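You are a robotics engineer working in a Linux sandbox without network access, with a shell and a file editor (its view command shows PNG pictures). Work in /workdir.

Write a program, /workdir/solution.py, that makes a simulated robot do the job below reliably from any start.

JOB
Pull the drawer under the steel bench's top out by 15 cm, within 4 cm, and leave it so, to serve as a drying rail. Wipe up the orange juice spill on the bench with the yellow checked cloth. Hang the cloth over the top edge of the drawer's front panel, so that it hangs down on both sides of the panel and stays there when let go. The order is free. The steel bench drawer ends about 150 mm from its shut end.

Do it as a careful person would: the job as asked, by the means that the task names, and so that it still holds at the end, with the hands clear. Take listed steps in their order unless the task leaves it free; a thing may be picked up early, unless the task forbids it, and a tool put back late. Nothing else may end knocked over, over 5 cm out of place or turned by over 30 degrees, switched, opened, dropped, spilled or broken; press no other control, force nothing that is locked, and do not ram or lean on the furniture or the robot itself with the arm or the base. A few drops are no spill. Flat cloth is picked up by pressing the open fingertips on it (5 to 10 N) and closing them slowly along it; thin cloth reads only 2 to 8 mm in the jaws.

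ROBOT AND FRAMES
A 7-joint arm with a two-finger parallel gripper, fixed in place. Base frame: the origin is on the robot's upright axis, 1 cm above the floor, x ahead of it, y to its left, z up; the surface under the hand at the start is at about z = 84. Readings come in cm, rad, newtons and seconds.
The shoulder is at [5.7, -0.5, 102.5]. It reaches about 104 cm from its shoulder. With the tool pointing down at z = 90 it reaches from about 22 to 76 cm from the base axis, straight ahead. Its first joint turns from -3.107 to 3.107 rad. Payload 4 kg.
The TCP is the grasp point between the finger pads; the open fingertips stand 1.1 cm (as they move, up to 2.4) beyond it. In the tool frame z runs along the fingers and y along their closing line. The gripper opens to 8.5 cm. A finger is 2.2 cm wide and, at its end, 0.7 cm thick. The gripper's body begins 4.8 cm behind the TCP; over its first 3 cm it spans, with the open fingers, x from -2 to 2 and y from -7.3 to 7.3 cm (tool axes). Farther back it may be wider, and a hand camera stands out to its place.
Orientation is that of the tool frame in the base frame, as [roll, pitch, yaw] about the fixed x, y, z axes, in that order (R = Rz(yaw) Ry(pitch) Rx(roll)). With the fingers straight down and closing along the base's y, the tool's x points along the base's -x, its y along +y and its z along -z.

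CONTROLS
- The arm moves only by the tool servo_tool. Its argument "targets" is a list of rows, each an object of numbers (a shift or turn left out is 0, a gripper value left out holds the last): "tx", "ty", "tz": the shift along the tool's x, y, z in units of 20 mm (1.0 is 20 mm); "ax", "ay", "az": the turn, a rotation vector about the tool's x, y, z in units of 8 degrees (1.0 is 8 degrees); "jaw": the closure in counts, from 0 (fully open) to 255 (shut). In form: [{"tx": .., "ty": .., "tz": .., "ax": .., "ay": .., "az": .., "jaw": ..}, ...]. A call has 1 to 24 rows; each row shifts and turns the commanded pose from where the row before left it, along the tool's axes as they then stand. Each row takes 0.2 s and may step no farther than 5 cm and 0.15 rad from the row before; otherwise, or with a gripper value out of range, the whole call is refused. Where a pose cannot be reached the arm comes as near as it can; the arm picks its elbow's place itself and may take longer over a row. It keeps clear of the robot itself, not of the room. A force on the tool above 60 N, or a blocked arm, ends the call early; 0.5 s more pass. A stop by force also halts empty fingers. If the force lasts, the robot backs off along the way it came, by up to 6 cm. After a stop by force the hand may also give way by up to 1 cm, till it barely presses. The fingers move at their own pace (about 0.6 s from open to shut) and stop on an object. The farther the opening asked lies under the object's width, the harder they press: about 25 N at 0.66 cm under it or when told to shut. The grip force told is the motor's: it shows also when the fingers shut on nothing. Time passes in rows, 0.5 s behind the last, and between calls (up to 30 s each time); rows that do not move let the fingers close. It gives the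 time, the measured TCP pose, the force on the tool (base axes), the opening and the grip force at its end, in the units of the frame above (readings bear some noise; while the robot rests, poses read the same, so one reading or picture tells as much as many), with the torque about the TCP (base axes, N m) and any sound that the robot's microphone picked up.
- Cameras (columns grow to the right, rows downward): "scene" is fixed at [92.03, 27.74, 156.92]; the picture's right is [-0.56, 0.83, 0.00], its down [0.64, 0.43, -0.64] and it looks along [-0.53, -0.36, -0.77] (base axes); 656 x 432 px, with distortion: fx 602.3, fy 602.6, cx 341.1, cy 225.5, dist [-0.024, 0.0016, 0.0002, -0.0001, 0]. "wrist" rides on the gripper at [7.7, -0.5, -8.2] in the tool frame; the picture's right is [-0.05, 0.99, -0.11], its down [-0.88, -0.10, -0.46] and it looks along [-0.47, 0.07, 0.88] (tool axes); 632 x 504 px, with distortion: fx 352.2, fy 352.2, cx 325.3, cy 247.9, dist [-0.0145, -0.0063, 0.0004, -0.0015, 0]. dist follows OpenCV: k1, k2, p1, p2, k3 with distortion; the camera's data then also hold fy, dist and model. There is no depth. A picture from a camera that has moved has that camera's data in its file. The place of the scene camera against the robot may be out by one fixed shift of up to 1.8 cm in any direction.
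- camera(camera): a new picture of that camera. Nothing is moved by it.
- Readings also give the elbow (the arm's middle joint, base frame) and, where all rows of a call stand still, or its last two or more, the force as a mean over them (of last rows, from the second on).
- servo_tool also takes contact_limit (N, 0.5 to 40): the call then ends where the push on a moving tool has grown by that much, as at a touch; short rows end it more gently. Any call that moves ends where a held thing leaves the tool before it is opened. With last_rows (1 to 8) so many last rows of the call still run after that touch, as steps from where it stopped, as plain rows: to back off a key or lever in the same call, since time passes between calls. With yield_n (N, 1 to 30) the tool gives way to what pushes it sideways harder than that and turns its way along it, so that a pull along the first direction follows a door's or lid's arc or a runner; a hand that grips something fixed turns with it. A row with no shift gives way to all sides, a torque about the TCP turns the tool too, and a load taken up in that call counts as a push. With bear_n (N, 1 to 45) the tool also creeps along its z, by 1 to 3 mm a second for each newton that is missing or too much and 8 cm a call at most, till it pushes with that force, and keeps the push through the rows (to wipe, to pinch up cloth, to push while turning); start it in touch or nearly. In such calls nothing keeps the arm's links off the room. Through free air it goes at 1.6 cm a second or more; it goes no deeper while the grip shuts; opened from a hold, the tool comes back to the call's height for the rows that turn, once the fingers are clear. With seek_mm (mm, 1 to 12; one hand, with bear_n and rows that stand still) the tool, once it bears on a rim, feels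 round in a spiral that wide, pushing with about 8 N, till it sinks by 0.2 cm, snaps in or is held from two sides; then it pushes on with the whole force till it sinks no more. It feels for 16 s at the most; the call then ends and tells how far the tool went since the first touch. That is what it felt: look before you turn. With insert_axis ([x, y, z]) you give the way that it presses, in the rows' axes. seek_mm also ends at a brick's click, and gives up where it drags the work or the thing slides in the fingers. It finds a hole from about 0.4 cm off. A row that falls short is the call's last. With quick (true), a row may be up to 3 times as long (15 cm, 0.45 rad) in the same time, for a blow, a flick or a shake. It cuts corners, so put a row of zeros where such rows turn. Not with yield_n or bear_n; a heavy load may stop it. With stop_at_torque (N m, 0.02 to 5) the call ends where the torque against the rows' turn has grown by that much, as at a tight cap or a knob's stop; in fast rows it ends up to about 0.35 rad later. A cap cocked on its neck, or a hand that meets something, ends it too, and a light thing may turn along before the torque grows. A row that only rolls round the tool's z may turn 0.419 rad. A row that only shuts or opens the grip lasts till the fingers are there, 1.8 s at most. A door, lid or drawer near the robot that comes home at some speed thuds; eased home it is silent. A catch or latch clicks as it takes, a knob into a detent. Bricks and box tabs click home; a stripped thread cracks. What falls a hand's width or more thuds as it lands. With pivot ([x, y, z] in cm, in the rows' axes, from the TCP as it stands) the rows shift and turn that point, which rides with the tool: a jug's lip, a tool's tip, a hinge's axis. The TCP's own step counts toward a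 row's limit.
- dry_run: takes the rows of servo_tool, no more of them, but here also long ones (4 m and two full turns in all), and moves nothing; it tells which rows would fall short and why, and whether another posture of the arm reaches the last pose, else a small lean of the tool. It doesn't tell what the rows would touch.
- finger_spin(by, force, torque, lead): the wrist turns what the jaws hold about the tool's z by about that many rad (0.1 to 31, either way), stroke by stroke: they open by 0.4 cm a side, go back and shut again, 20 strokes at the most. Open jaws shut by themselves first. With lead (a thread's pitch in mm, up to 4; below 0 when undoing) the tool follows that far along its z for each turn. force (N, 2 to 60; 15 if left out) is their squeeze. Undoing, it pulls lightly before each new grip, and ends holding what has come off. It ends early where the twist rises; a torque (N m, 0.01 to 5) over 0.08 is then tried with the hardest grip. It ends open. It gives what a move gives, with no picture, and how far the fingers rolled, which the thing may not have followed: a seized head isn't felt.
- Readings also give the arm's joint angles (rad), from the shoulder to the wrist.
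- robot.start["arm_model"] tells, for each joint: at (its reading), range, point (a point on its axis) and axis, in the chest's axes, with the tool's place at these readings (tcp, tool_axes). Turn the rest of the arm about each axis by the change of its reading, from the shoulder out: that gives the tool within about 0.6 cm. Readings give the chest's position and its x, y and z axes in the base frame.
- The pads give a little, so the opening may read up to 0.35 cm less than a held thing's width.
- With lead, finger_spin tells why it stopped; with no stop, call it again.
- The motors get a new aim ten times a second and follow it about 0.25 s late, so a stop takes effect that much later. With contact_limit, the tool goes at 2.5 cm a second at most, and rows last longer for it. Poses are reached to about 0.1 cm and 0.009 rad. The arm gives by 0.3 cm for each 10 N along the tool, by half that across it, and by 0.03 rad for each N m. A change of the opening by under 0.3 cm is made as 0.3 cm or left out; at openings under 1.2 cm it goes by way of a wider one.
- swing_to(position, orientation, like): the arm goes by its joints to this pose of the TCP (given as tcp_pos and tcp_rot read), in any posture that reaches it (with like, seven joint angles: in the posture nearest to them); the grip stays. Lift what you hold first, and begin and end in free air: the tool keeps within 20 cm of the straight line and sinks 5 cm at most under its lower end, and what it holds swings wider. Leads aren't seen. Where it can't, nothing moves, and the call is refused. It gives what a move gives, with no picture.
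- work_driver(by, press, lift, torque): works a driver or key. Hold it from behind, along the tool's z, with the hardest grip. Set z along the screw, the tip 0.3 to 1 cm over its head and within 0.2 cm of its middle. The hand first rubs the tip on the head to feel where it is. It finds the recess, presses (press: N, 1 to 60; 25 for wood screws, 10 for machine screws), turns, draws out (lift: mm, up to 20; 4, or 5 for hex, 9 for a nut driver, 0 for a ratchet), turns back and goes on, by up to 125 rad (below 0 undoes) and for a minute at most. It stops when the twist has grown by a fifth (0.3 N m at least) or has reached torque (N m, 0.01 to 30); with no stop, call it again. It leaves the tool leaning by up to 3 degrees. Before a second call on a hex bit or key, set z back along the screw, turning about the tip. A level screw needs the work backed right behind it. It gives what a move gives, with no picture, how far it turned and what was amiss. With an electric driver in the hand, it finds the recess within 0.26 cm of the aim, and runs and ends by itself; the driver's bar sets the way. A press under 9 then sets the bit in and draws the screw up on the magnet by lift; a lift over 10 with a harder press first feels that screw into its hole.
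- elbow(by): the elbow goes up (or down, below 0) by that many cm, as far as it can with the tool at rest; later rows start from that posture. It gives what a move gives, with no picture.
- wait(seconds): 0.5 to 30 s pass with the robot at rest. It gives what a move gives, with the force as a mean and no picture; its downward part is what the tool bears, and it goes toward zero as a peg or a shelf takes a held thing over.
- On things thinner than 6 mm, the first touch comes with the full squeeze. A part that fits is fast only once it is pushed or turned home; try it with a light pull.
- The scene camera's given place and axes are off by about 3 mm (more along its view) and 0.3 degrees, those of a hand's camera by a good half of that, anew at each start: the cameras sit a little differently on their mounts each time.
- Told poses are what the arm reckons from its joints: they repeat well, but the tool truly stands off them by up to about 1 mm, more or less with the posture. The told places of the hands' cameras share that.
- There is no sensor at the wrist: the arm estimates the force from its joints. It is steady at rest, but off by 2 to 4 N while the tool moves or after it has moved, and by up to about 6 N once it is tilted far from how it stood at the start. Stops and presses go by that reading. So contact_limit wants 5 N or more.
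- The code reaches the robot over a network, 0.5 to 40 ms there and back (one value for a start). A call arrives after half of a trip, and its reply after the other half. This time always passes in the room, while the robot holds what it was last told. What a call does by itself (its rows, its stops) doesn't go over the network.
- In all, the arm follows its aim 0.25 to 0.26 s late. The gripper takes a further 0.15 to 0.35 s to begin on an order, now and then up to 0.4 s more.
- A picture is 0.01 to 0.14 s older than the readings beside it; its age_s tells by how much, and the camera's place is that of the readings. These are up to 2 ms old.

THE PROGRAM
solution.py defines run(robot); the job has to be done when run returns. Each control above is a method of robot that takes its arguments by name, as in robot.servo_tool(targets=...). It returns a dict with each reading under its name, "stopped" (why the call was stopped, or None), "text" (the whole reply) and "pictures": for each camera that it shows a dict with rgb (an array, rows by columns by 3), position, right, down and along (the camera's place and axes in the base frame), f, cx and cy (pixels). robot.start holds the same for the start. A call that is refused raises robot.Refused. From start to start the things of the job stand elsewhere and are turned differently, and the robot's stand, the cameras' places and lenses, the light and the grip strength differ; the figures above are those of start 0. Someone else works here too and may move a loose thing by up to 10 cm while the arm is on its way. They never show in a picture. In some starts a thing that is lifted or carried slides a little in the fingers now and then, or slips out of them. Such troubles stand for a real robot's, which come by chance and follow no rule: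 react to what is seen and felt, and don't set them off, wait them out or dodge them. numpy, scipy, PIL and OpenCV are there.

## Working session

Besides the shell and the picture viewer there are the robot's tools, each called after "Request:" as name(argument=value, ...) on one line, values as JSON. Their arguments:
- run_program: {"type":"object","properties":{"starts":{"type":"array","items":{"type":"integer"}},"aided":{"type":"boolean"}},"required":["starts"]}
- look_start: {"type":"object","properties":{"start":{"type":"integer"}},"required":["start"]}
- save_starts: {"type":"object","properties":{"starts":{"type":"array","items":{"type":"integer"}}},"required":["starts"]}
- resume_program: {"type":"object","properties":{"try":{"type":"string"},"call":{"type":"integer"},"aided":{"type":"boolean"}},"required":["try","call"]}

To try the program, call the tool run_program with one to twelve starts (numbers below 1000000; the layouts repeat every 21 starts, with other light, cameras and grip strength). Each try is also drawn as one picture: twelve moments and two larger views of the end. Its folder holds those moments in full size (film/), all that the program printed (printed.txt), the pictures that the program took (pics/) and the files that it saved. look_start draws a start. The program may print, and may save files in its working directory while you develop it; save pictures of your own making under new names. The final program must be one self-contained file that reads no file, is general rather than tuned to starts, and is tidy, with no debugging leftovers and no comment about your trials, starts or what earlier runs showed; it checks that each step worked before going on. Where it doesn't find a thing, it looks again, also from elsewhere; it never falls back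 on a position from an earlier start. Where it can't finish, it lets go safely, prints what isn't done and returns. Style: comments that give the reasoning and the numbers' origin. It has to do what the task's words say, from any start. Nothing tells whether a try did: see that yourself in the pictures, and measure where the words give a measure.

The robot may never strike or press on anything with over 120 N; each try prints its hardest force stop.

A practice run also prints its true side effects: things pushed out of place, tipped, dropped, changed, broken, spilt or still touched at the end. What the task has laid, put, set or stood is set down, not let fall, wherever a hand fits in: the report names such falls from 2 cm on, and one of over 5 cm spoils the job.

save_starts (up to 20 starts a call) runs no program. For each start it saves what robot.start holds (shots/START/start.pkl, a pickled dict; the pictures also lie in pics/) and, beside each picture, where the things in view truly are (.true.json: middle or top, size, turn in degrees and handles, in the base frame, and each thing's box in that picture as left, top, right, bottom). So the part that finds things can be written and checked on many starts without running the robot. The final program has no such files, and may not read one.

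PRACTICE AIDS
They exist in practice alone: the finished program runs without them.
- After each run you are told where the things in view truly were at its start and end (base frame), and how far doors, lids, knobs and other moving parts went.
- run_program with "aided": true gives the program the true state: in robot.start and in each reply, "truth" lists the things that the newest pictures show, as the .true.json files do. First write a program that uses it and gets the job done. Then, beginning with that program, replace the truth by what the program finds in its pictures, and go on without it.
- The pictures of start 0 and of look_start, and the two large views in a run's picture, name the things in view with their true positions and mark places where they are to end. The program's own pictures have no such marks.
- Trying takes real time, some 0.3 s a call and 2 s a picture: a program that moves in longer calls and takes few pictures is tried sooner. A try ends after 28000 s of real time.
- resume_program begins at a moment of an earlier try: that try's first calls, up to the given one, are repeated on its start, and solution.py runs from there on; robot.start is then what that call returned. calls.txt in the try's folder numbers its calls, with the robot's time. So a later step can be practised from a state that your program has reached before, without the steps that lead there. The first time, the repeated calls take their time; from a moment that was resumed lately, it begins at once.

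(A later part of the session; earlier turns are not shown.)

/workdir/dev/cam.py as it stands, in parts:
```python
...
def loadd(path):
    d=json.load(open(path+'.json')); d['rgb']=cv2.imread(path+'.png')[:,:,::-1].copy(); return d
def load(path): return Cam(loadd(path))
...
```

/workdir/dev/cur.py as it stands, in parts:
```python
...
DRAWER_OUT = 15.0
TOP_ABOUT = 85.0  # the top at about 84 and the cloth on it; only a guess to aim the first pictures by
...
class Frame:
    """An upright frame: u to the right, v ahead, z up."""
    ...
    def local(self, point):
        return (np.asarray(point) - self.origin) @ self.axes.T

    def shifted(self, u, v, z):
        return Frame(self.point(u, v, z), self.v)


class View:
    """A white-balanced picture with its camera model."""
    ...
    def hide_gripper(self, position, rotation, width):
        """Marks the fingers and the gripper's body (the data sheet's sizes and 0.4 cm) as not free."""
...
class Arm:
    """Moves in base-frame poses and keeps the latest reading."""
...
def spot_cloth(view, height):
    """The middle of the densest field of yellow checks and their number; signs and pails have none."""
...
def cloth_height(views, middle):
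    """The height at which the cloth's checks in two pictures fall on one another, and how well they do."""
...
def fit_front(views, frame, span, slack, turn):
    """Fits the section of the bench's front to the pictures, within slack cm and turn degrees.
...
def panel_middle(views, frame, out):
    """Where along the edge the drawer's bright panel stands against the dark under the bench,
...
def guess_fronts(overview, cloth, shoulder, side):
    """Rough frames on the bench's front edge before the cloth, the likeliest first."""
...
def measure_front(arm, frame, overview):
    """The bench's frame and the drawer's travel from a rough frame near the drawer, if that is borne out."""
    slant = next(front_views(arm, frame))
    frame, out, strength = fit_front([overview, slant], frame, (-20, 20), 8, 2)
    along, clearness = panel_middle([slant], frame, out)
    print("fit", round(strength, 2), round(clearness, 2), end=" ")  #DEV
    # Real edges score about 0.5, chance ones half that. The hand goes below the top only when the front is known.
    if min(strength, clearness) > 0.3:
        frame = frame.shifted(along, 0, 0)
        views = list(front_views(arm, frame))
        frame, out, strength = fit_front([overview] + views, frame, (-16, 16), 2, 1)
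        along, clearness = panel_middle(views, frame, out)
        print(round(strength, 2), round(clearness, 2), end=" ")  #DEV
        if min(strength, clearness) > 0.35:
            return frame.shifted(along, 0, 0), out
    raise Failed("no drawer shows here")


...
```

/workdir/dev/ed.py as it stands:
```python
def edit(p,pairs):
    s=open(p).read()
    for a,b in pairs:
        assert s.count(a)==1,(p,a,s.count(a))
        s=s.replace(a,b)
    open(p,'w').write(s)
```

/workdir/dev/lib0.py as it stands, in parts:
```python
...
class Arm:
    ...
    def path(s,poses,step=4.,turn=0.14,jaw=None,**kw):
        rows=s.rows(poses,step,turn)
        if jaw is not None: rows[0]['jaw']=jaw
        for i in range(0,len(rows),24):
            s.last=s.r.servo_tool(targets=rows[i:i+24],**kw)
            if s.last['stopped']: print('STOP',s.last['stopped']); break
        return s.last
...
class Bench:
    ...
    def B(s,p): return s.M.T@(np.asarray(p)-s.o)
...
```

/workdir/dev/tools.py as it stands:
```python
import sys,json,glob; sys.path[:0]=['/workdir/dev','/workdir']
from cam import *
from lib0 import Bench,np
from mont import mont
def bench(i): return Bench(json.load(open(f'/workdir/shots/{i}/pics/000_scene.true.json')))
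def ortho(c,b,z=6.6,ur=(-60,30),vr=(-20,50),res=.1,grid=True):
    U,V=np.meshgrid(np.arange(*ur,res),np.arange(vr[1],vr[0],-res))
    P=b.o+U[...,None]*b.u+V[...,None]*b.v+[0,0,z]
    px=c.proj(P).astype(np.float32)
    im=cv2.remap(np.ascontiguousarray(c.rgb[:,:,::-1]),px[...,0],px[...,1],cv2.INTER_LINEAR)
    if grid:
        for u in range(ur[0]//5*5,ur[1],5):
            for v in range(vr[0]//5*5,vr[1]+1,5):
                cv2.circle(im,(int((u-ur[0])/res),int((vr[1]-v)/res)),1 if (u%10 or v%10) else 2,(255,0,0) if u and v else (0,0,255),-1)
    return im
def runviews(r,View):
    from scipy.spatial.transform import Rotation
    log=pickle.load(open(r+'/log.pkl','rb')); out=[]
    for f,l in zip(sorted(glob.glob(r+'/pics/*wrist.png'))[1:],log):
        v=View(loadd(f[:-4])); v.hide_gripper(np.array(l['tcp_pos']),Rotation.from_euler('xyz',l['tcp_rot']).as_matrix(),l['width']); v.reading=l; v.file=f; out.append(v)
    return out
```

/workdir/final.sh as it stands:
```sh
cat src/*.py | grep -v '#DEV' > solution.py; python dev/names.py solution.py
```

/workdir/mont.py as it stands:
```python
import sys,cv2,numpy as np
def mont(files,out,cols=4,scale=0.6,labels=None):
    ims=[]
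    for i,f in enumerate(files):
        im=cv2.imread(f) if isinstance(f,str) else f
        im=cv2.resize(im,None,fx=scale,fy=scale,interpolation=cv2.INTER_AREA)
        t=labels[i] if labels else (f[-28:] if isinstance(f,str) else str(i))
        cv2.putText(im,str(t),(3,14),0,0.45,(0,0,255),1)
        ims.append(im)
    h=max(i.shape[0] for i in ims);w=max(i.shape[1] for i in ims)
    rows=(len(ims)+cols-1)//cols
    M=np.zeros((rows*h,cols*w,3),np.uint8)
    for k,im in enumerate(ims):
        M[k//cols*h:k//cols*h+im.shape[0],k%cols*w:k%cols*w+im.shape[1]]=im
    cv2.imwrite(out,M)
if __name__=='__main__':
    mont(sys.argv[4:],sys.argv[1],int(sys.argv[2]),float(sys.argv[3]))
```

View /workdir/m1.png

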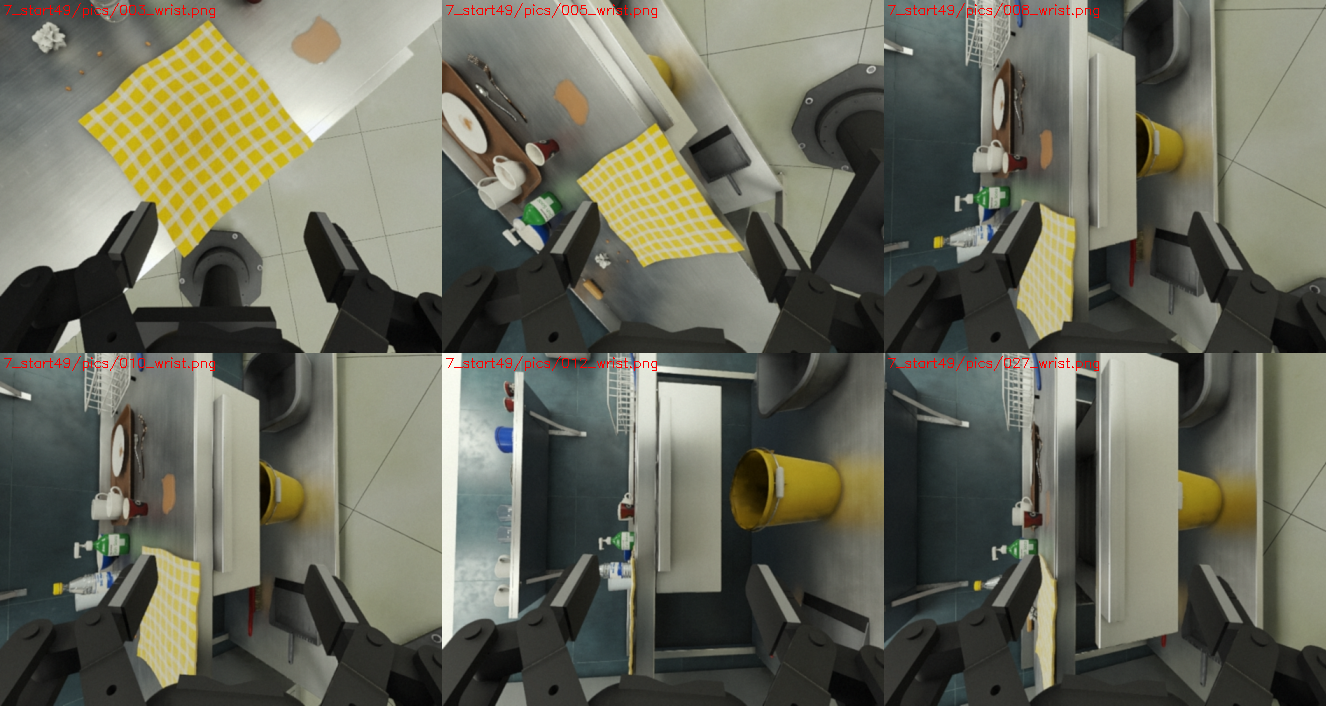

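```bash
cd /workdir && cat > dev/t_g4.py <<'E'
from tools import *
import cur,re,os
from cur import *
from multiprocessing import Pool
cur.print=lambda *a,**k:0
def one(r):
    n=int(re.search(r'start(\d+)',r)[1]); b=bench(n%21); B=Frame(b.o,b.v).shifted(0,2.5,6.6)
    st=pickle.load(open(f'/workdir/shots/{n%21}/start.pkl','rb'))
    class R: start=st
    arm=Arm(R)
    F=sorted(glob.glob(r+'/pics/*wrist.png'))[1:6]; vs=[]
    for f in F:
        v=View(loadd(f[:-4])); rot=v.axes.T@arm.camera_axes; v.hide_gripper(v.position-rot@arm.camera_offset,rot,8.5); vs.append(v)
    if os.path.exists(r+'/log.pkl'): vs=runviews(r,View)[:5]
    sv=[View(loadd(r+'/pics/000_'+c)) for c in ('scene','wrist')]
    middle,_=max((spot_cloth(v,TOP_ABOUT) for v in sv),key=lambda f:f[1])
    h,m=cloth_height(vs[:2],middle); cloth,_=spot_cloth(vs[0],h)
    g=[f for f in guess_fronts(vs[1],cloth,arm.model.shoulder,1) if f.v@B.v>.999][0].shifted(30,0,0)
    f,out,s=fit_front(vs[1:3],g,(-20,20),8,2); al,c=panel_middle(vs[2:3],f,out); f=f.shifted(al,0,0)
    f2,out2,s2=fit_front([vs[1]]+vs[3:5],f,(-16,16),2,1); al,c2=panel_middle(vs[3:5],f2,out2); f2=f2.shifted(al,0,0)
    return c,s,out,*B.local(f.origin),c2,s2,out2,*B.local(f2.origin),np.degrees(f2.v@B.u),r[5:]
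if __name__=='__main__':
    rs={re.search(r'start(\d+)',r)[1]:r for r in sys.argv[1:]}.values()
    res=sorted(Pool(4).map(one,rs)); np.set_printoptions(precision=2,suppress=True,linewidth=200)
    for x in res[:6]: print(np.array(x[:-1]),x[-1])
    A=np.array([x[:-1] for x in res]); print(len(A)); print(A.min(0)); print(A.max(0))
E
time python dev/t_g4.py runs/017_* runs/021_* runs/028_* runs/029_* runs/033_*
```

```text
[ 0.03  0.46 10.6  -2.46 -0.64  0.35  0.89  0.5  -0.    0.14 -0.25  0.05  0.28] 017_start49
[ 0.79  0.42 -0.    0.23  0.07  0.15  0.87  0.5  -0.    0.23  0.07  0.15 -0.08] 017_start61
[ 0.79  0.42 -0.   -0.06  0.22  0.35  0.88  0.5  -0.   -0.06  0.22  0.35 -0.19] 021_start63
[ 0.79  0.4  -0.   -0.06  0.22  0.25  0.81  0.49 -0.   -0.16  0.02  0.35 -0.07] 029_start5318
[ 0.79  0.41 -0.    0.15 -0.25  0.35  0.87  0.47  0.1   0.35 -0.05  0.15 -0.31] 028_start10
[ 0.79  0.39 -0.   -0.    0.16  0.15  0.89  0.49 -0.    0.1   0.06  0.25 -0.02] 021_start190
54
[ 0.03  0.38 -0.   -2.46 -0.64 -0.25  0.69  0.47 -0.   -0.23 -0.34 -0.25 -0.74]
[ 0.89  0.51 10.6   0.44  0.43  0.45  0.9   0.59  0.1   0.54  0.22  0.45  0.44]
real	1m11.283s
user	2m16.667s
sys	0m1.513s
```

```bash
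cd /workdir && python - <<'E'
import sys; sys.path.insert(0,'dev')
from ed import edit
edit('src/20_survey.py',[('''    frame, out, strength = fit_front([overview, slant], frame, (-20, 20), 8, 2)
    along, clearness = panel_middle([slant], frame, out)
''','''    frame, _, strength = fit_front([overview, slant], frame, (-20, 20), 8, 2)
    # Seen from above only, the drawer's travel is in doubt, so its panel is looked for all along its way.
    along, clearness = max((panel_middle([slant], frame, out) for out in np.arange(0, 1.5 * DRAWER_OUT, 2)),
                           key=lambda found: found[1])
''')])
edit('dev/t_g4.py',[('al,c=panel_middle(vs[2:3],f,out)','al,c=max((panel_middle(vs[2:3],f,o) for o in np.arange(0,22.5,2)),key=lambda x:x[1])')])
E
sh final.sh; cat src/*.py > dev/cur.py; python dev/t_g4.py runs/017_* runs/021_* runs/028_* runs/029_* runs/033_* | tail -3; grep -n -i -E "#DEV|trial|debug|layout|earlier|print\(|open\(|truth" solution.py; python -c "print([(s,s%21) for s in (21005,21050,21104,21127,21186,21217,21264,21297,21340,21395,21430,21478)])"
```

```text
longest line 120
54
[ 0.79  0.38 -0.   -0.33 -0.65 -0.25  0.69  0.47 -0.   -0.23 -0.34 -0.25 -0.74]
[ 0.89  0.51 10.6   0.44  0.43  0.45  0.9   0.59  0.1   0.54  0.22  0.45  0.44]
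936:        print(f"Gave up: {reason}.")
937:    print("Not done: " + "; ".join(sorted(undone)) if undone else "Done.")
[(21005, 5), (21050, 8), (21104, 20), (21127, 1), (21186, 18), (21217, 7), (21264, 12), (21297, 3), (21340, 4), (21395, 17), (21430, 10), (21478, 16)]
```

Request:
run_program(starts=[21005,21050,21104,21127,21186,21217,21264,21297,21340,21395,21430,21478])

```text
start 21005: the program ran to its end; ended at 115 s after 51 calls; force stops 0; side effects: none; picture: runs/035_start21005/film.png
truly, at the start (base frame, cm): steel bench drawer middle [73.7, 49.5, 70.3], slid to 0.0 (shut 0.0, open 60.5); cleaning cloth middle [42.2, 47.1, 84.8], its own corners [[23.5, 32.8, 84.3], [55.5, 28.7, 84.3], [60.2, 60.7, 84.8], [28.3, 64.6, 85.8]], 100% lying open
truly, at the end (base frame, cm): steel bench drawer middle [71.8, 34.1, 70.3], slid to 15.46 (shut 0.0, open 60.5); cleaning cloth middle [64.1, 15.0, 76.3], its own corners [[70.7, 17.7, 66.7], [70.5, 10.8, 79.8], [71.9, 10.0, 79.8], [64.6, 21.0, 67.0]], 18% lying open; bread crumb middle [43.6, 58.5, 84.8], turned 46.0 degrees; used paper cup middle [67.5, 64.7, 87.4], turned -19.0 degrees; bread crumb middle [42.9, 61.3, 84.8], turned 151.0 degrees; teaspoon middle [56.9, 30.0, 67.1], turned 83.0 degrees; teaspoon middle [60.6, 29.6, 67.1], turned 83.0 degrees; teaspoon middle [53.2, 30.5, 67.1], turned 83.0 degrees; teaspoon middle [64.0, 26.3, 67.1], turned 82.0 degrees; teaspoon middle [67.9, 28.7, 67.1], turned 83.0 degrees; bread crumb middle [34.3, 58.9, 84.8], turned 39.0 degrees; bread crumb middle [45.2, 66.4, 84.7], turned 146.0 degrees; fork middle [73.3, 30.1, 67.5], turned 83.0 degrees; bread crumb middle [36.6, 62.4, 84.8], turned -174.0 degrees; bread crumb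 middle [41.0, 66.2, 84.8], turned 109.0 degrees; fork middle [77.1, 29.6, 67.5], turned 83.0 degrees
truly, parts that move: steel bench drawer slides from 0 (shut) to 605 (open) mm: 0 at the start, 0 to 154.6 on the way, 154.6 at the end; cleaning pail handle turns from 93 (shut) to -93 (open) degrees: 93 at the start, 93 to 93 on the way, 93 at the end
Done.

start 21050: the program ran to its end; ended at 112 s after 51 calls; force stops 0; side effects: none; picture: runs/035_start21050/film.png
truly, at the start (base frame, cm): steel bench drawer middle [90.5, -4.8, 71.5], slid to 0.0 (shut 0.0, open 60.5); cleaning cloth middle [63.8, 12.0, 86.0], its own corners [[40.2, 11.6, 85.5], [63.6, -10.7, 85.5], [86.3, 12.2, 86.0], [63.0, 34.2, 87.2]], 100% lying open
truly, at the end (base frame, cm): steel bench drawer middle [80.0, -15.8, 71.5], slid to 15.19 (shut 0.0, open 60.5); cleaning cloth middle [62.9, -26.8, 76.3], its own corners [[68.4, -20.5, 68.2], [68.2, -37.1, 73.6], [66.6, -36.5, 72.4], [72.1, -24.7, 67.9]], 24% lying open; used paper cup middle [94.0, 5.8, 88.6], turned -82.0 degrees; bread crumb middle [65.9, 23.6, 86.0], turned 30.0 degrees; teaspoon middle [65.6, -10.3, 68.3], turned 47.0 degrees; teaspoon middle [62.9, -7.8, 68.3], turned 47.0 degrees; teaspoon middle [68.3, -12.8, 68.3], turned 47.0 degrees; bread crumb middle [68.5, 24.9, 86.0], turned -31.0 degrees; teaspoon middle [71.0, -15.4, 68.3], turned 47.0 degrees; bread crumb middle [76.5, 24.5, 86.0], turned 102.0 degrees; teaspoon middle [73.7, -17.9, 68.3], turned 47.0 degrees; fork middle [78.9, -20.0, 68.7], turned 47.0 degrees; fork middle [81.6, -22.6, 68.7], turned 47.0 degrees; bread crumb middle [76.2, 29.4, 86.0], turned 90.0 degrees; fork middle [84.4, -25.2, 68.7],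 turned 47.0 degrees
truly, parts that move: steel bench drawer slides from 0 (shut) to 605 (open) mm: 0 at the start, 0 to 151.9 on the way, 151.9 at the end; cleaning pail handle turns from 93 (shut) to -93 (open) degrees: 93 at the start, 93 to 93 on the way, 93 at the end; pump bottle of dish soap pump slides from 0 (shut) to 13 (open) mm: -0 at the start, -0 to -0 on the way, -0 at the end
Done.

start 21104: the program ran to its end; ended at 107 s after 51 calls; force stops 0; side effects: none; picture: runs/035_start21104/film.png
truly, at the start (base frame, cm): steel bench drawer middle [62.4, -58.0, 70.2], slid to 0.0 (shut 0.0, open 60.5); cleaning cloth middle [54.3, -27.6, 84.7], its own corners [[36.8, -11.7, 84.2], [38.6, -44.0, 84.2], [70.9, -42.7, 84.7], [69.0, -10.6, 85.0]], 100% lying open
truly, at the end (base frame, cm): steel bench drawer middle [47.4, -59.0, 70.2], slid to 15.03 (shut 0.0, open 60.5); cleaning cloth middle [27.0, -55.0, 76.6], its own corners [[33.5, -60.0, 66.6], [25.2, -62.8, 79.8], [22.9, -63.9, 78.6], [34.5, -53.1, 66.8]], 19% lying open; used paper cup middle [70.4, -58.0, 87.3], turned -122.0 degrees; bread crumb middle [63.7, -23.0, 84.7], turned -17.0 degrees; teaspoon middle [40.6, -45.1, 67.0], turned 4.0 degrees; teaspoon middle [40.8, -48.8, 67.0], turned 4.0 degrees; teaspoon middle [39.1, -41.1, 67.0], turned 2.0 degrees; bread crumb middle [71.5, -27.4, 84.7], turned 46.0 degrees; teaspoon middle [39.2, -52.1, 67.0], turned -1.0 degrees; teaspoon middle [41.3, -56.2, 67.0], turned 4.0 degrees; fork middle [43.7, -61.2, 67.4], turned 4.0 degrees; bread crumb middle [71.0, -20.6, 84.7], turned -47.0 degrees; fork middle [43.9, -65.0, 67.4], turned 4.0 degrees; bread crumb middle [78.2, -28.6, 84.6], turned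 30.0 degrees; water bottle middle [82.2, -25.4, 95.1], turned -126.0 degrees; fork middle [44.1, -68.8, 67.4], turned 4.0 degrees
truly, parts that move: steel bench drawer slides from 0 (shut) to 605 (open) mm: 0 at the start, 0 to 150.3 on the way, 150.3 at the end; cleaning pail handle turns from 93 (shut) to -93 (open) degrees: 93 at the start, 93 to 93 on the way, 93 at the end
Done.

start 21127: the program ran to its end; ended at 110 s after 51 calls; force stops 0; side effects: none; picture: runs/035_start21127/film.png
truly, at the start (base frame, cm): steel bench drawer middle [56.1, -61.3, 71.4], slid to 0.0 (shut 0.0, open 60.5); cleaning cloth middle [49.5, -30.5, 85.8], its own corners [[32.8, -13.8, 85.3], [33.1, -46.2, 85.3], [65.4, -46.5, 85.8], [65.0, -14.3, 85.9]], 100% lying open
truly, at the end (base frame, cm): steel bench drawer middle [41.2, -61.6, 71.4], slid to 14.89 (shut 0.0, open 60.5); cleaning cloth middle [21.0, -56.1, 77.6], its own corners [[27.7, -60.5, 67.7], [17.7, -63.5, 77.5], [16.8, -63.5, 70.8], [30.5, -55.4, 68.9]], 18% lying open; used paper cup middle [57.4, -56.0, 88.5], turned -103.0 degrees; pump bottle of dish soap pump middle [73.2, -37.0, 101.4], slid to -0.0 (shut 0.0, open 1.3); teaspoon middle [35.1, -47.4, 68.1], turned 1.0 degrees; teaspoon middle [32.9, -50.6, 68.1], turned -4.0 degrees; teaspoon middle [35.1, -43.7, 68.1], turned 1.0 degrees; teaspoon middle [35.2, -54.8, 68.1], turned 1.0 degrees; teaspoon middle [35.3, -58.5, 68.1], turned 1.0 degrees; pump bottle of dish soap middle [73.4, -38.0, 92.4], turned -81.0 degrees; used fork middle [61.5, -73.2, 86.6], turned -93.0 degrees; fork middle [37.4, -63.6, 68.5], turned 1.0 degrees; fork middle [37.4, -67.4, 68.5], turned 1.0 degrees; used teaspoon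 middle [67.0, -73.2, 86.2], turned -81.0 degrees; fork middle [37.5, -71.2, 68.5], turned 1.0 degrees; lid middle [78.0, -26.7, 106.5], turned -90.0 degrees
truly, parts that move: steel bench drawer slides from 0 (shut) to 605 (open) mm: 0 at the start, 0 to 148.9 on the way, 148.9 at the end; pump bottle of dish soap pump slides from 0 (shut) to 13 (open) mm: -0 at the start, -0 to -0 on the way, -0 at the end; cleaning pail handle turns from 93 (shut) to -93 (open) degrees: 93 at the start, 93 to 93 on the way, 93 at the end
Done.

start 21186: the program ran to its end; ended at 125 s after 56 calls; force stops 0; side effects: none; picture: runs/035_start21186/film.png
truly, at the start (base frame, cm): steel bench drawer middle [63.5, -55.9, 70.7], slid to 0.0 (shut 0.0, open 60.5); cleaning cloth middle [53.8, -25.9, 85.2], its own corners [[35.5, -11.0, 84.7], [39.1, -43.2, 84.7], [71.2, -40.2, 85.2], [67.5, -8.2, 85.4]], 100% lying open
truly, at the end (base frame, cm): steel bench drawer middle [48.4, -57.7, 70.7], slid to 15.16 (shut 0.0, open 60.5); cleaning cloth middle [27.5, -54.1, 77.1], its own corners [[30.8, -55.0, 67.1], [25.0, -60.4, 79.7], [24.7, -61.5, 78.1], [36.7, -57.6, 67.4]], 18% lying open; used paper cup middle [65.5, -49.4, 87.8], turned -130.0 degrees; pump bottle of dish soap pump middle [79.8, -31.8, 100.7], slid to -0.0 (shut 0.0, open 1.3); teaspoon middle [40.9, -44.2, 67.5], turned 7.0 degrees; teaspoon middle [41.4, -47.8, 67.5], turned 7.0 degrees; teaspoon middle [40.5, -40.5, 67.5], turned 7.0 degrees; teaspoon middle [41.8, -51.5, 67.5], turned 7.0 degrees; teaspoon middle [42.2, -55.2, 67.5], turned 7.0 degrees; pump bottle of dish soap middle [79.8, -32.8, 91.7], turned -92.0 degrees; fork middle [44.8, -60.1, 67.9],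 turned 7.0 degrees; used fork middle [71.9, -67.0, 86.0], turned -87.0 degrees; fork middle [45.3, -63.9, 67.9], turned 7.0 degrees; lid middle [81.2, -19.4, 105.9], turned -61.0 degrees; fork middle [45.7, -67.7, 67.9], turned 7.0 degrees
truly, parts that move: steel bench drawer slides from 0 (shut) to 605 (open) mm: 0 at the start, 0 to 151.6 on the way, 151.6 at the end; pump bottle of dish soap pump slides from 0 (shut) to 13 (open) mm: -0 at the start, -0 to -0 on the way, -0 at the end; cleaning pail handle turns from 93 (shut) to -93 (open) degrees: 93 at the start, 93 to 93 on the way, 93 at the end
Done.

start 21217: the program ran to its end; ended at 110 s after 51 calls; force stops 0; side effects: none; picture: runs/035_start21217/film.png
truly, at the start (base frame, cm): steel bench drawer middle [82.7, -15.2, 71.7], slid to 0.0 (shut 0.0, open 60.5); cleaning cloth middle [58.0, 4.4, 86.2], its own corners [[34.5, 6.6, 85.6], [55.3, -18.2, 85.7], [80.4, 2.1, 86.2], [59.5, 26.5, 87.4]], 100% lying open; bread crumb middle [66.4, 29.7, 86.2], turned 75.0 degrees; bread crumb middle [69.7, 27.2, 86.2], turned 58.0 degrees; bread crumb middle [73.5, 23.8, 86.2], turned 141.0 degrees
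truly, at the end (base frame, cm): steel bench drawer middle [71.7, -24.6, 71.7], slid to 14.45 (shut 0.0, open 60.5); cleaning cloth middle [52.7, -33.3, 77.9], its own corners [[62.3, -34.1, 68.1], [55.7, -39.5, 81.2], [54.6, -42.0, 80.5], [58.1, -29.3, 68.1]], 17% lying open; bread crumb middle [67.3, 12.4, 86.2], turned 51.0 degrees; teaspoon middle [57.9, -17.5, 68.5], turned 40.0 degrees; teaspoon middle [60.3, -20.3, 68.5], turned 40.0 degrees; teaspoon middle [55.5, -14.7, 68.5], turned 40.0 degrees; teaspoon middle [61.2, -24.3, 68.5], turned 41.0 degrees; bread crumb middle [67.6, 15.8, 86.2], turned 152.0 degrees; bread crumb middle [66.7, 16.4, 86.2], turned 96.0 degrees; teaspoon middle [65.1, -25.9, 68.5], turned 40.0 degrees; bread crumb middle [59.7, 17.7, 86.2], turned -35.0 degrees; fork middle [70.0, -28.6, 68.9], turned 40.0 degrees; fork middle [72.5, -31.5, 68.9], turned 40.0 degrees; fork middle [75.0, -34.4, 68.9], turned 40.0 degrees
truly, parts that move: steel bench drawer slides from 0 (shut) to 605 (open) mm: 0 at the start, 0 to 144.5 on the way, 144.5 at the end; cleaning pail handle turns from 93 (shut) to -93 (open) degrees: 93 at the start, 93 to 93 on the way, 93 at the end
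Done.

start 21264: the program ran to its end; ended at 128 s after 61 calls; force stops 0; side effects: none; picture: runs/035_start21264/film.png
truly, at the start (base frame, cm): steel bench drawer middle [70.3, 6.0, 70.0], slid to 0.0 (shut 0.0, open 60.5); cleaning cloth middle [42.8, 21.4, 84.5], its own corners [[19.3, 19.8, 84.0], [43.8, -1.3, 84.0], [65.3, 22.7, 84.5], [40.9, 43.7, 84.7]], 100% lying open
truly, at the end (base frame, cm): steel bench drawer middle [60.7, -5.4, 70.0], slid to 14.94 (shut 0.0, open 60.5); cleaning cloth middle [43.6, -17.2, 76.5], its own corners [[52.9, -16.6, 66.4], [47.7, -21.2, 80.3], [48.0, -26.0, 78.7], [49.7, -12.2, 66.4]], 18% lying open; used paper cup middle [75.6, 12.0, 87.1], turned -60.0 degrees; teaspoon middle [48.8, -3.0, 66.8], turned 50.0 degrees; teaspoon middle [43.2, 1.8, 66.8], turned 50.0 degrees; teaspoon middle [51.6, -5.4, 66.8], turned 50.0 degrees; bread crumb middle [53.9, 34.7, 84.5], turned 130.0 degrees; bread crumb middle [41.1, 35.0, 84.5], turned 10.0 degrees; teaspoon middle [54.4, -7.8, 66.8], turned 50.0 degrees; fork middle [59.7, -9.6, 67.2], turned 50.0 degrees; bread crumb middle [52.9, 38.3, 84.5], turned 152.0 degrees; bread crumb middle [59.1, 37.4, 84.4], turned 117.0 degrees; fork middle [62.6, -12.1, 67.2], turned 50.0 degrees; fork middle [65.5, -14.6, 67.2], turned 50.0 degrees
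truly, parts that move: steel bench drawer slides from 0 (shut) to 605 (open) mm: 0 at the start, 0 to 149.4 on the way, 149.4 at the end; cleaning pail handle turns from 93 (shut) to -93 (open) degrees: 93 at the start, 93 to 93 on the way, 93 at the end; pump bottle of dish soap pump slides from 0 (shut) to 13 (open) mm: -0 at the start, -0 to -0 on the way, -0 at the end
Done.

start 21297: the program ran to its end; ended at 111 s after 51 calls; force stops 0; side effects: none; picture: runs/035_start21297/film.png
truly, at the start (base frame, cm): steel bench drawer middle [83.9, 2.0, 70.9], slid to 0.0 (shut 0.0, open 60.5); cleaning cloth middle [56.6, 17.9, 85.4], its own corners [[33.0, 16.7, 84.9], [57.2, -4.8, 84.9], [79.1, 18.9, 85.4], [55.0, 40.2, 85.5]], 100% lying open
truly, at the end (base frame, cm): steel bench drawer middle [74.0, -9.2, 70.9], slid to 14.99 (shut 0.0, open 60.5); cleaning cloth middle [56.3, -20.5, 76.8], its own corners [[57.3, -9.4, 67.2], [60.6, -28.1, 73.9], [58.6, -27.3, 70.3], [59.8, -16.1, 67.2]], 20% lying open; used paper cup middle [88.0, 12.0, 88.0], turned -62.0 degrees; teaspoon middle [59.4, -4.2, 67.7], turned 49.0 degrees; teaspoon middle [63.2, -6.3, 67.7], turned 58.0 degrees; teaspoon middle [54.7, -3.9, 67.7], turned 53.0 degrees; teaspoon middle [64.9, -9.1, 67.7], turned 49.0 degrees; teaspoon middle [67.7, -11.5, 67.7], turned 49.0 degrees; pump bottle of dish soap pump middle [88.0, 29.5, 100.9], slid to -0.0 (shut 0.0, open 1.3); fork middle [72.9, -13.4, 68.1], turned 49.0 degrees; fork middle [75.8, -15.9, 68.1], turned 49.0 degrees; pump bottle of dish soap middle [89.0, 29.3, 91.9], turned -12.0 degrees; fork middle [78.6, -18.5, 68.1], turned 49.0 degrees
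truly, parts that move: steel bench drawer slides from 0 (shut) to 605 (open) mm: 0 at the start, 0 to 149.9 on the way, 149.9 at the end; cleaning pail handle turns from 93 (shut) to -93 (open) degrees: 93 at the start, 93 to 93 on the way, 93 at the end; pump bottle of dish soap pump slides from 0 (shut) to 13 (open) mm: -0 at the start, -0 to -0 on the way, -0 at the end
Done.

start 21340: the program ran to its end; ended at 110 s after 51 calls; force stops 0; side effects: none; picture: runs/035_start21340/film.png
truly, at the start (base frame, cm): steel bench drawer middle [89.7, -5.2, 71.5], slid to 0.0 (shut 0.0, open 60.5); cleaning cloth middle [62.7, 11.1, 86.0], its own corners [[39.2, 10.5, 85.4], [62.9, -11.5, 85.5], [85.2, 11.7, 86.0], [61.6, 33.5, 86.1]], 100% lying open
truly, at the end (base frame, cm): steel bench drawer middle [79.3, -16.5, 71.5], slid to 15.3 (shut 0.0, open 60.5); cleaning cloth middle [61.9, -27.6, 77.8], its own corners [[66.8, -22.1, 67.8], [65.5, -36.0, 76.3], [65.3, -36.7, 76.0], [62.4, -18.8, 67.8]], 20% lying open; teaspoon middle [66.1, -9.4, 68.3], turned 42.0 degrees; bread crumb middle [73.7, 22.4, 86.0], turned 155.0 degrees; teaspoon middle [67.6, -13.7, 68.3], turned 48.0 degrees; teaspoon middle [62.1, -8.7, 68.3], turned 48.0 degrees; teaspoon middle [73.0, -18.7, 68.3], turned 48.0 degrees; bread crumb middle [65.7, 25.3, 85.9], turned -1.0 degrees; fork middle [78.2, -20.7, 68.6], turned 48.0 degrees; bread crumb middle [69.2, 27.5, 86.0], turned 115.0 degrees; fork middle [81.0, -23.3, 68.6], turned 48.0 degrees; bread crumb middle [61.1, 28.2, 86.0], turned 36.0 degrees; fork middle [83.8, -25.8, 68.6], turned 48.0 degrees; bread crumb middle [65.4, 31.7, 86.0], turned 59.0 degrees
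truly, parts that move: steel bench drawer slides from 0 (shut) to 605 (open) mm: 0 at the start, 0 to 153 on the way, 153 at the end; cleaning pail handle turns from 93 (shut) to -93 (open) degrees: 93 at the start, 93 to 93 on the way, 93 at the end
Done.

start 21395: the program ran to its end; ended at 115 s after 59 calls; force stops 0; side effects: none; picture: runs/035_start21395/film.png
truly, at the start (base frame, cm): steel bench drawer middle [66.9, 44.5, 70.8], slid to 0.0 (shut 0.0, open 60.5); cleaning cloth middle [36.1, 37.8, 85.3], its own corners [[19.4, 21.1, 84.8], [51.8, 21.4, 84.8], [52.1, 53.7, 85.3], [19.9, 53.4, 85.3]], 100% lying open; used paper cup middle [58.6, 52.4, 87.9], turned -23.0 degrees; bread crumb middle [37.8, 56.1, 85.2], turned 109.0 degrees
truly, at the end (base frame, cm): steel bench drawer middle [67.1, 30.4, 70.8], slid to 14.04 (shut 0.0, open 60.5); cleaning cloth middle [63.0, 10.6, 76.9], its own corners [[62.6, 17.2, 67.2], [70.7, 6.5, 77.6], [71.5, 5.1, 72.7], [62.1, 20.5, 67.4]], 19% lying open; used paper cup middle [58.6, 52.4, 87.9], turned -23.0 degrees; bread crumb middle [34.5, 48.3, 85.3], turned 35.0 degrees; teaspoon middle [49.2, 24.3, 67.6], turned 91.0 degrees; teaspoon middle [56.6, 24.4, 67.6], turned 91.0 degrees; bread crumb middle [32.3, 52.3, 85.3], turned 90.0 degrees; bread crumb middle [37.8, 56.1, 85.2], turned 109.0 degrees; teaspoon middle [64.1, 24.5, 67.6], turned 91.0 degrees; bread crumb middle [30.8, 55.3, 85.3], turned -100.0 degrees; fork middle [69.2, 26.6, 68.0], turned 91.0 degrees; pump bottle of dish soap middle [44.2, 64.9, 91.8], turned -48.0 degrees; fork middle [73.0, 26.7, 68.0], turned 91.0 degrees; fork middle [76.8, 26.7, 68.0], turned 91.0 degrees; bread crumb middle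 [28.8, 59.1, 85.3], turned 158.0 degrees
truly, parts that move: steel bench drawer slides from 0 (shut) to 605 (open) mm: 0 at the start, 0 to 140.4 on the way, 140.4 at the end; cleaning pail handle turns from 93 (shut) to -93 (open) degrees: 93 at the start, 93 to 93 on the way, 93 at the end; pump bottle of dish soap pump slides from 0 (shut) to 13 (open) mm: -0 at the start, -0 to -0 on the way, -0 at the end
Done.

start 21430: the program ran to its end; ended at 108 s after 51 calls; force stops 0; side effects: none; picture: runs/035_start21430/film.png
truly, at the start (base frame, cm): steel bench drawer middle [58.6, -61.2, 70.3], slid to 0.0 (shut 0.0, open 60.5); cleaning cloth middle [51.6, -30.5, 84.7], its own corners [[34.7, -14.0, 84.2], [35.4, -46.4, 84.2], [67.7, -46.3, 84.7], [66.9, -14.1, 85.2]], 100% lying open; bread crumb middle [71.3, -24.6, 84.6], turned 22.0 degrees; bread crumb middle [75.3, -16.8, 84.8], turned 62.0 degrees; bread crumb middle [75.8, -24.3, 84.7], turned 21.0 degrees; bread crumb middle [74.5, -30.2, 84.8], turned 73.0 degrees; pump bottle of dish soap pump middle [81.2, -36.1, 100.3], slid to -0.0 (shut 0.0, open 1.3); lid middle [85.6, -25.7, 105.4], turned -109.0 degrees; water bottle middle [85.6, -25.7, 95.1], turned -109.0 degrees; crumpled tissue middle [83.3, -19.6, 86.0]; pump bottle of dish soap middle [80.5, -36.9, 91.3], turned -132.0 degrees
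truly, at the end (base frame, cm): steel bench drawer middle [44.1, -61.6, 70.3], slid to 14.47 (shut 0.0, open 60.5); cleaning cloth middle [24.0, -56.6, 76.8], its own corners [[32.2, -63.2, 66.8], [22.5, -63.7, 80.4], [20.3, -66.4, 76.6], [31.9, -49.5, 66.6]], 22% lying open; used paper cup middle [69.9, -52.6, 87.4], turned -124.0 degrees; teaspoon middle [37.9, -47.5, 67.0], turned 2.0 degrees; teaspoon middle [36.3, -43.9, 67.0], turned 4.0 degrees; teaspoon middle [38.0, -51.2, 67.0], turned 2.0 degrees; teaspoon middle [38.1, -54.9, 67.0], turned 2.0 degrees; teaspoon middle [38.2, -58.6, 67.0], turned 2.0 degrees; fork middle [40.4, -63.7, 67.4], turned 2.0 degrees; pump bottle of dish soap pump middle [81.2, -36.1, 100.3], slid to -0.0 (shut 0.0, open 1.3); fork middle [40.5, -67.5, 67.4], turned 2.0 degrees; pump bottle of dish soap middle [80.5, -36.9, 91.3], turned -132.0 degrees
truly, parts that move: steel bench drawer slides from 0 (shut) to 605 (open) mm: 0 at the start, 0 to 144.7 on the way, 144.7 at the end; pump bottle of dish soap pump slides from 0 (shut) to 13 (open) mm: -0 at the start, -0 to -0 on the way, -0 at the end; cleaning pail handle turns from 93 (shut) to -93 (open) degrees: 93 at the start, 93 to 93 on the way, 93 at the end
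Done.

start 21478: the program ran to its end; ended at 110 s after 51 calls; force stops 0; side effects: none; picture: runs/035_start21478/film.png
truly, at the start (base frame, cm): steel bench drawer middle [63.1, -57.3, 70.3], slid to 0.0 (shut 0.0, open 60.5); cleaning cloth middle [54.1, -27.1, 84.8], its own corners [[36.2, -11.8, 84.3], [39.0, -44.0, 84.3], [71.2, -41.8, 84.8], [68.3, -9.8, 85.0]], 100% lying open
truly, at the end (base frame, cm): steel bench drawer middle [48.5, -58.7, 70.3], slid to 14.62 (shut 0.0, open 60.5); cleaning cloth middle [27.9, -55.5, 75.3], its own corners [[31.4, -59.5, 66.7], [26.6, -63.4, 71.7], [25.9, -64.0, 70.4], [37.5, -57.5, 67.0]], 21% lying open; used paper cup middle [72.9, -52.8, 87.4], turned -62.0 degrees; teaspoon middle [41.7, -48.7, 67.1], turned 5.0 degrees; teaspoon middle [41.0, -41.3, 67.1], turned 5.0 degrees; teaspoon middle [42.1, -52.4, 67.1], turned 5.0 degrees; teaspoon middle [42.4, -56.1, 67.1], turned 5.0 degrees; bread crumb middle [72.5, -26.6, 84.7], turned 20.0 degrees; fork middle [44.9, -61.1, 67.5], turned 5.0 degrees; fork middle [45.3, -64.8, 67.5], turned 5.0 degrees; bread crumb middle [71.9, -18.6, 84.8], turned 107.0 degrees; bread crumb middle [77.4, -24.4, 84.8], turned 105.0 degrees
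truly, parts that move: steel bench drawer slides from 0 (shut) to 605 (open) mm: 0 at the start, 0 to 146.2 on the way, 146.2 at the end; cleaning pail handle turns from 93 (shut) to -93 (open) degrees: 93 at the start, 93 to 93 on the way, 93 at the end; pump bottle of dish soap pump slides from 0 (shut) to 13 (open) mm: -0 at the start, -0 to -0 on the way, -0 at the end
Done.
```

```bash
cd /workdir && cmp solution.py runs/035_start21005/solution.py && echo same; cat dev/ends.py; python dev/ends.py 035; ls -la m1.png; ls runs | grep ^035
```

```text
same
import sys; sys.path.insert(0,'dev')
from tools import *
from cur import *
ims=[];L=[]
for r in sorted(glob.glob(f'runs/{sys.argv[1]}_*')):
    try: T=Frame(*pickle.load(open(r+'/frame.pkl','rb')))
    except Exception:
        b=bench(int(r.split('start')[1])%21); T=Frame(b.o,b.v).shifted(0,2.5,6.6)
    F=sorted(glob.glob(r+'/pics/*wrist.png')); V=[View(loadd(f[:-4])) for f in F[-9:]]
    def near(p): return min(V[::-1],key=lambda w:round(np.linalg.norm(T.local(w.position)-p)/12))
    def o(w,g): return (np.dstack(w.sample(g,*w.rgb.transpose(2,0,1)[::-1])).clip(0,1)*255).astype(np.uint8)
    u=np.arange(-21,12,.16)[None]
    ims.append(np.hstack([o(near((-3,-47,4)),T.point(u,-17.5,np.arange(4,-26,-.16)[:,None])),o(near((-12,8,30)),T.point(u,np.arange(5,-25,-.16)[:,None],-5)),o(near((-9,-6,49)),T.point(u+4,np.arange(30,0,-.16)[:,None],0))])); L.append(r[9:])
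mont(ims,'m1.png',3,1,L)
-rw-r--r-- 1 agent agent 1931876 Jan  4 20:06 m1.png
035_start21005
035_start21050
035_start21104
035_start21127
035_start21186
035_start21217
035_start21264
035_start21297
035_start21340
035_start21395
035_start21430
035_start21478
```

View /workdir/m1.png

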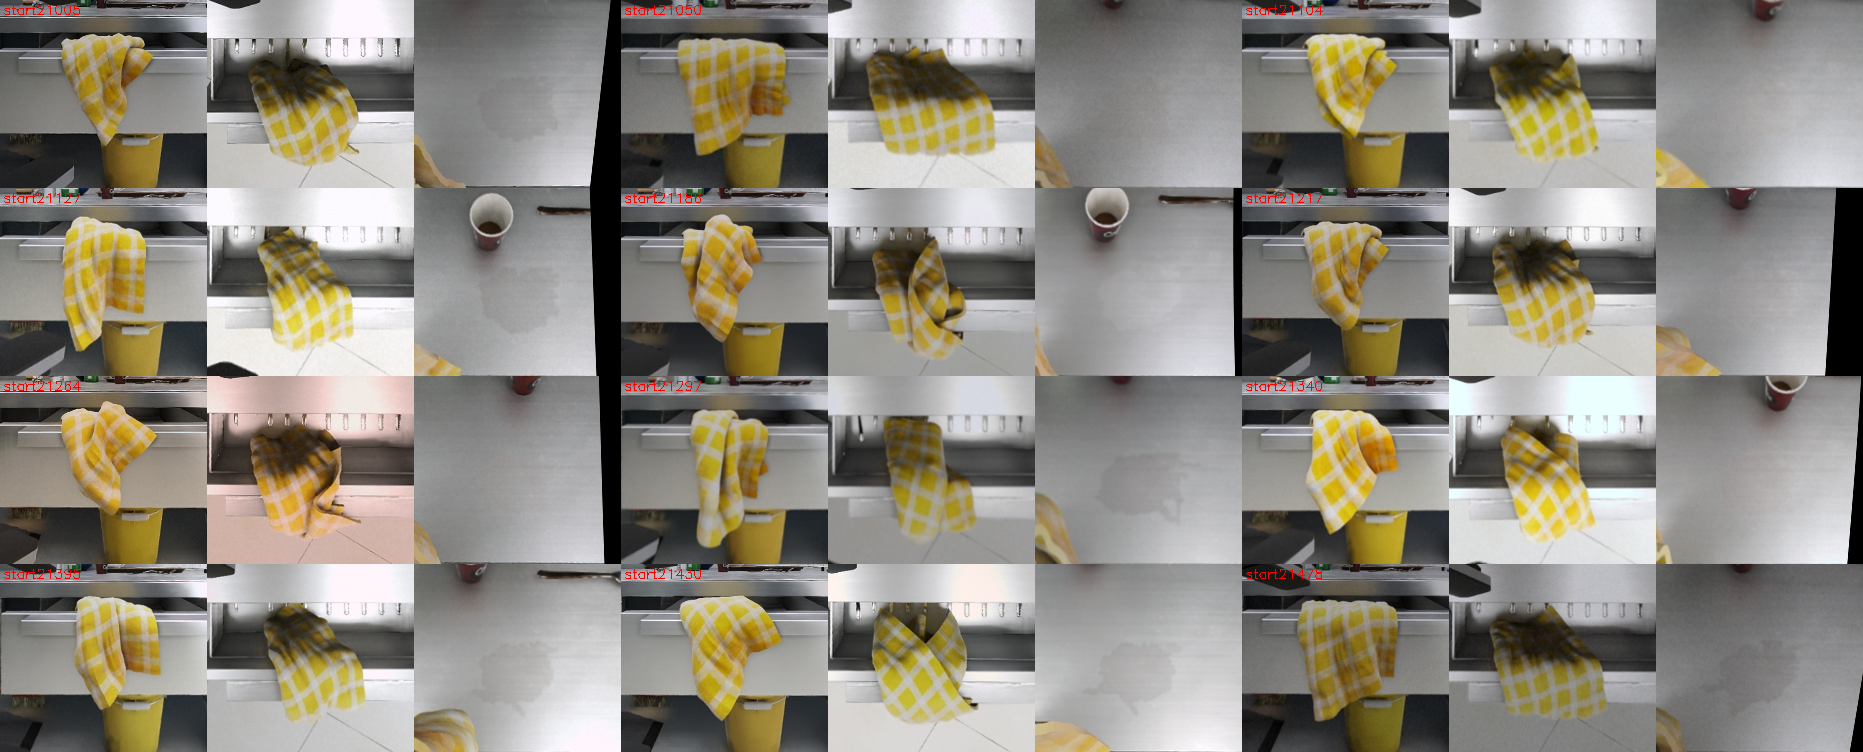

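```bash
cd /workdir && for r in runs/035_*; do echo "== $r: $(wc -l < $r/calls.txt) calls"; cat $r/printed.txt; done; ls runs/035_start21264
```

```text
== runs/035_start21005: 51 calls
Done.
== runs/035_start21050: 51 calls
Done.
== runs/035_start21104: 51 calls
Done.
== runs/035_start21127: 51 calls
Done.
== runs/035_start21186: 56 calls
Done.
== runs/035_start21217: 51 calls
Done.
== runs/035_start21264: 61 calls
Done.
== runs/035_start21297: 51 calls
Done.
== runs/035_start21340: 51 calls
Done.
== runs/035_start21395: 55 calls
Done.
== runs/035_start21430: 51 calls
Done.
== runs/035_start21478: 51 calls
Done.
calls.txt
film
film.png
pics
printed.txt
solution.py
```

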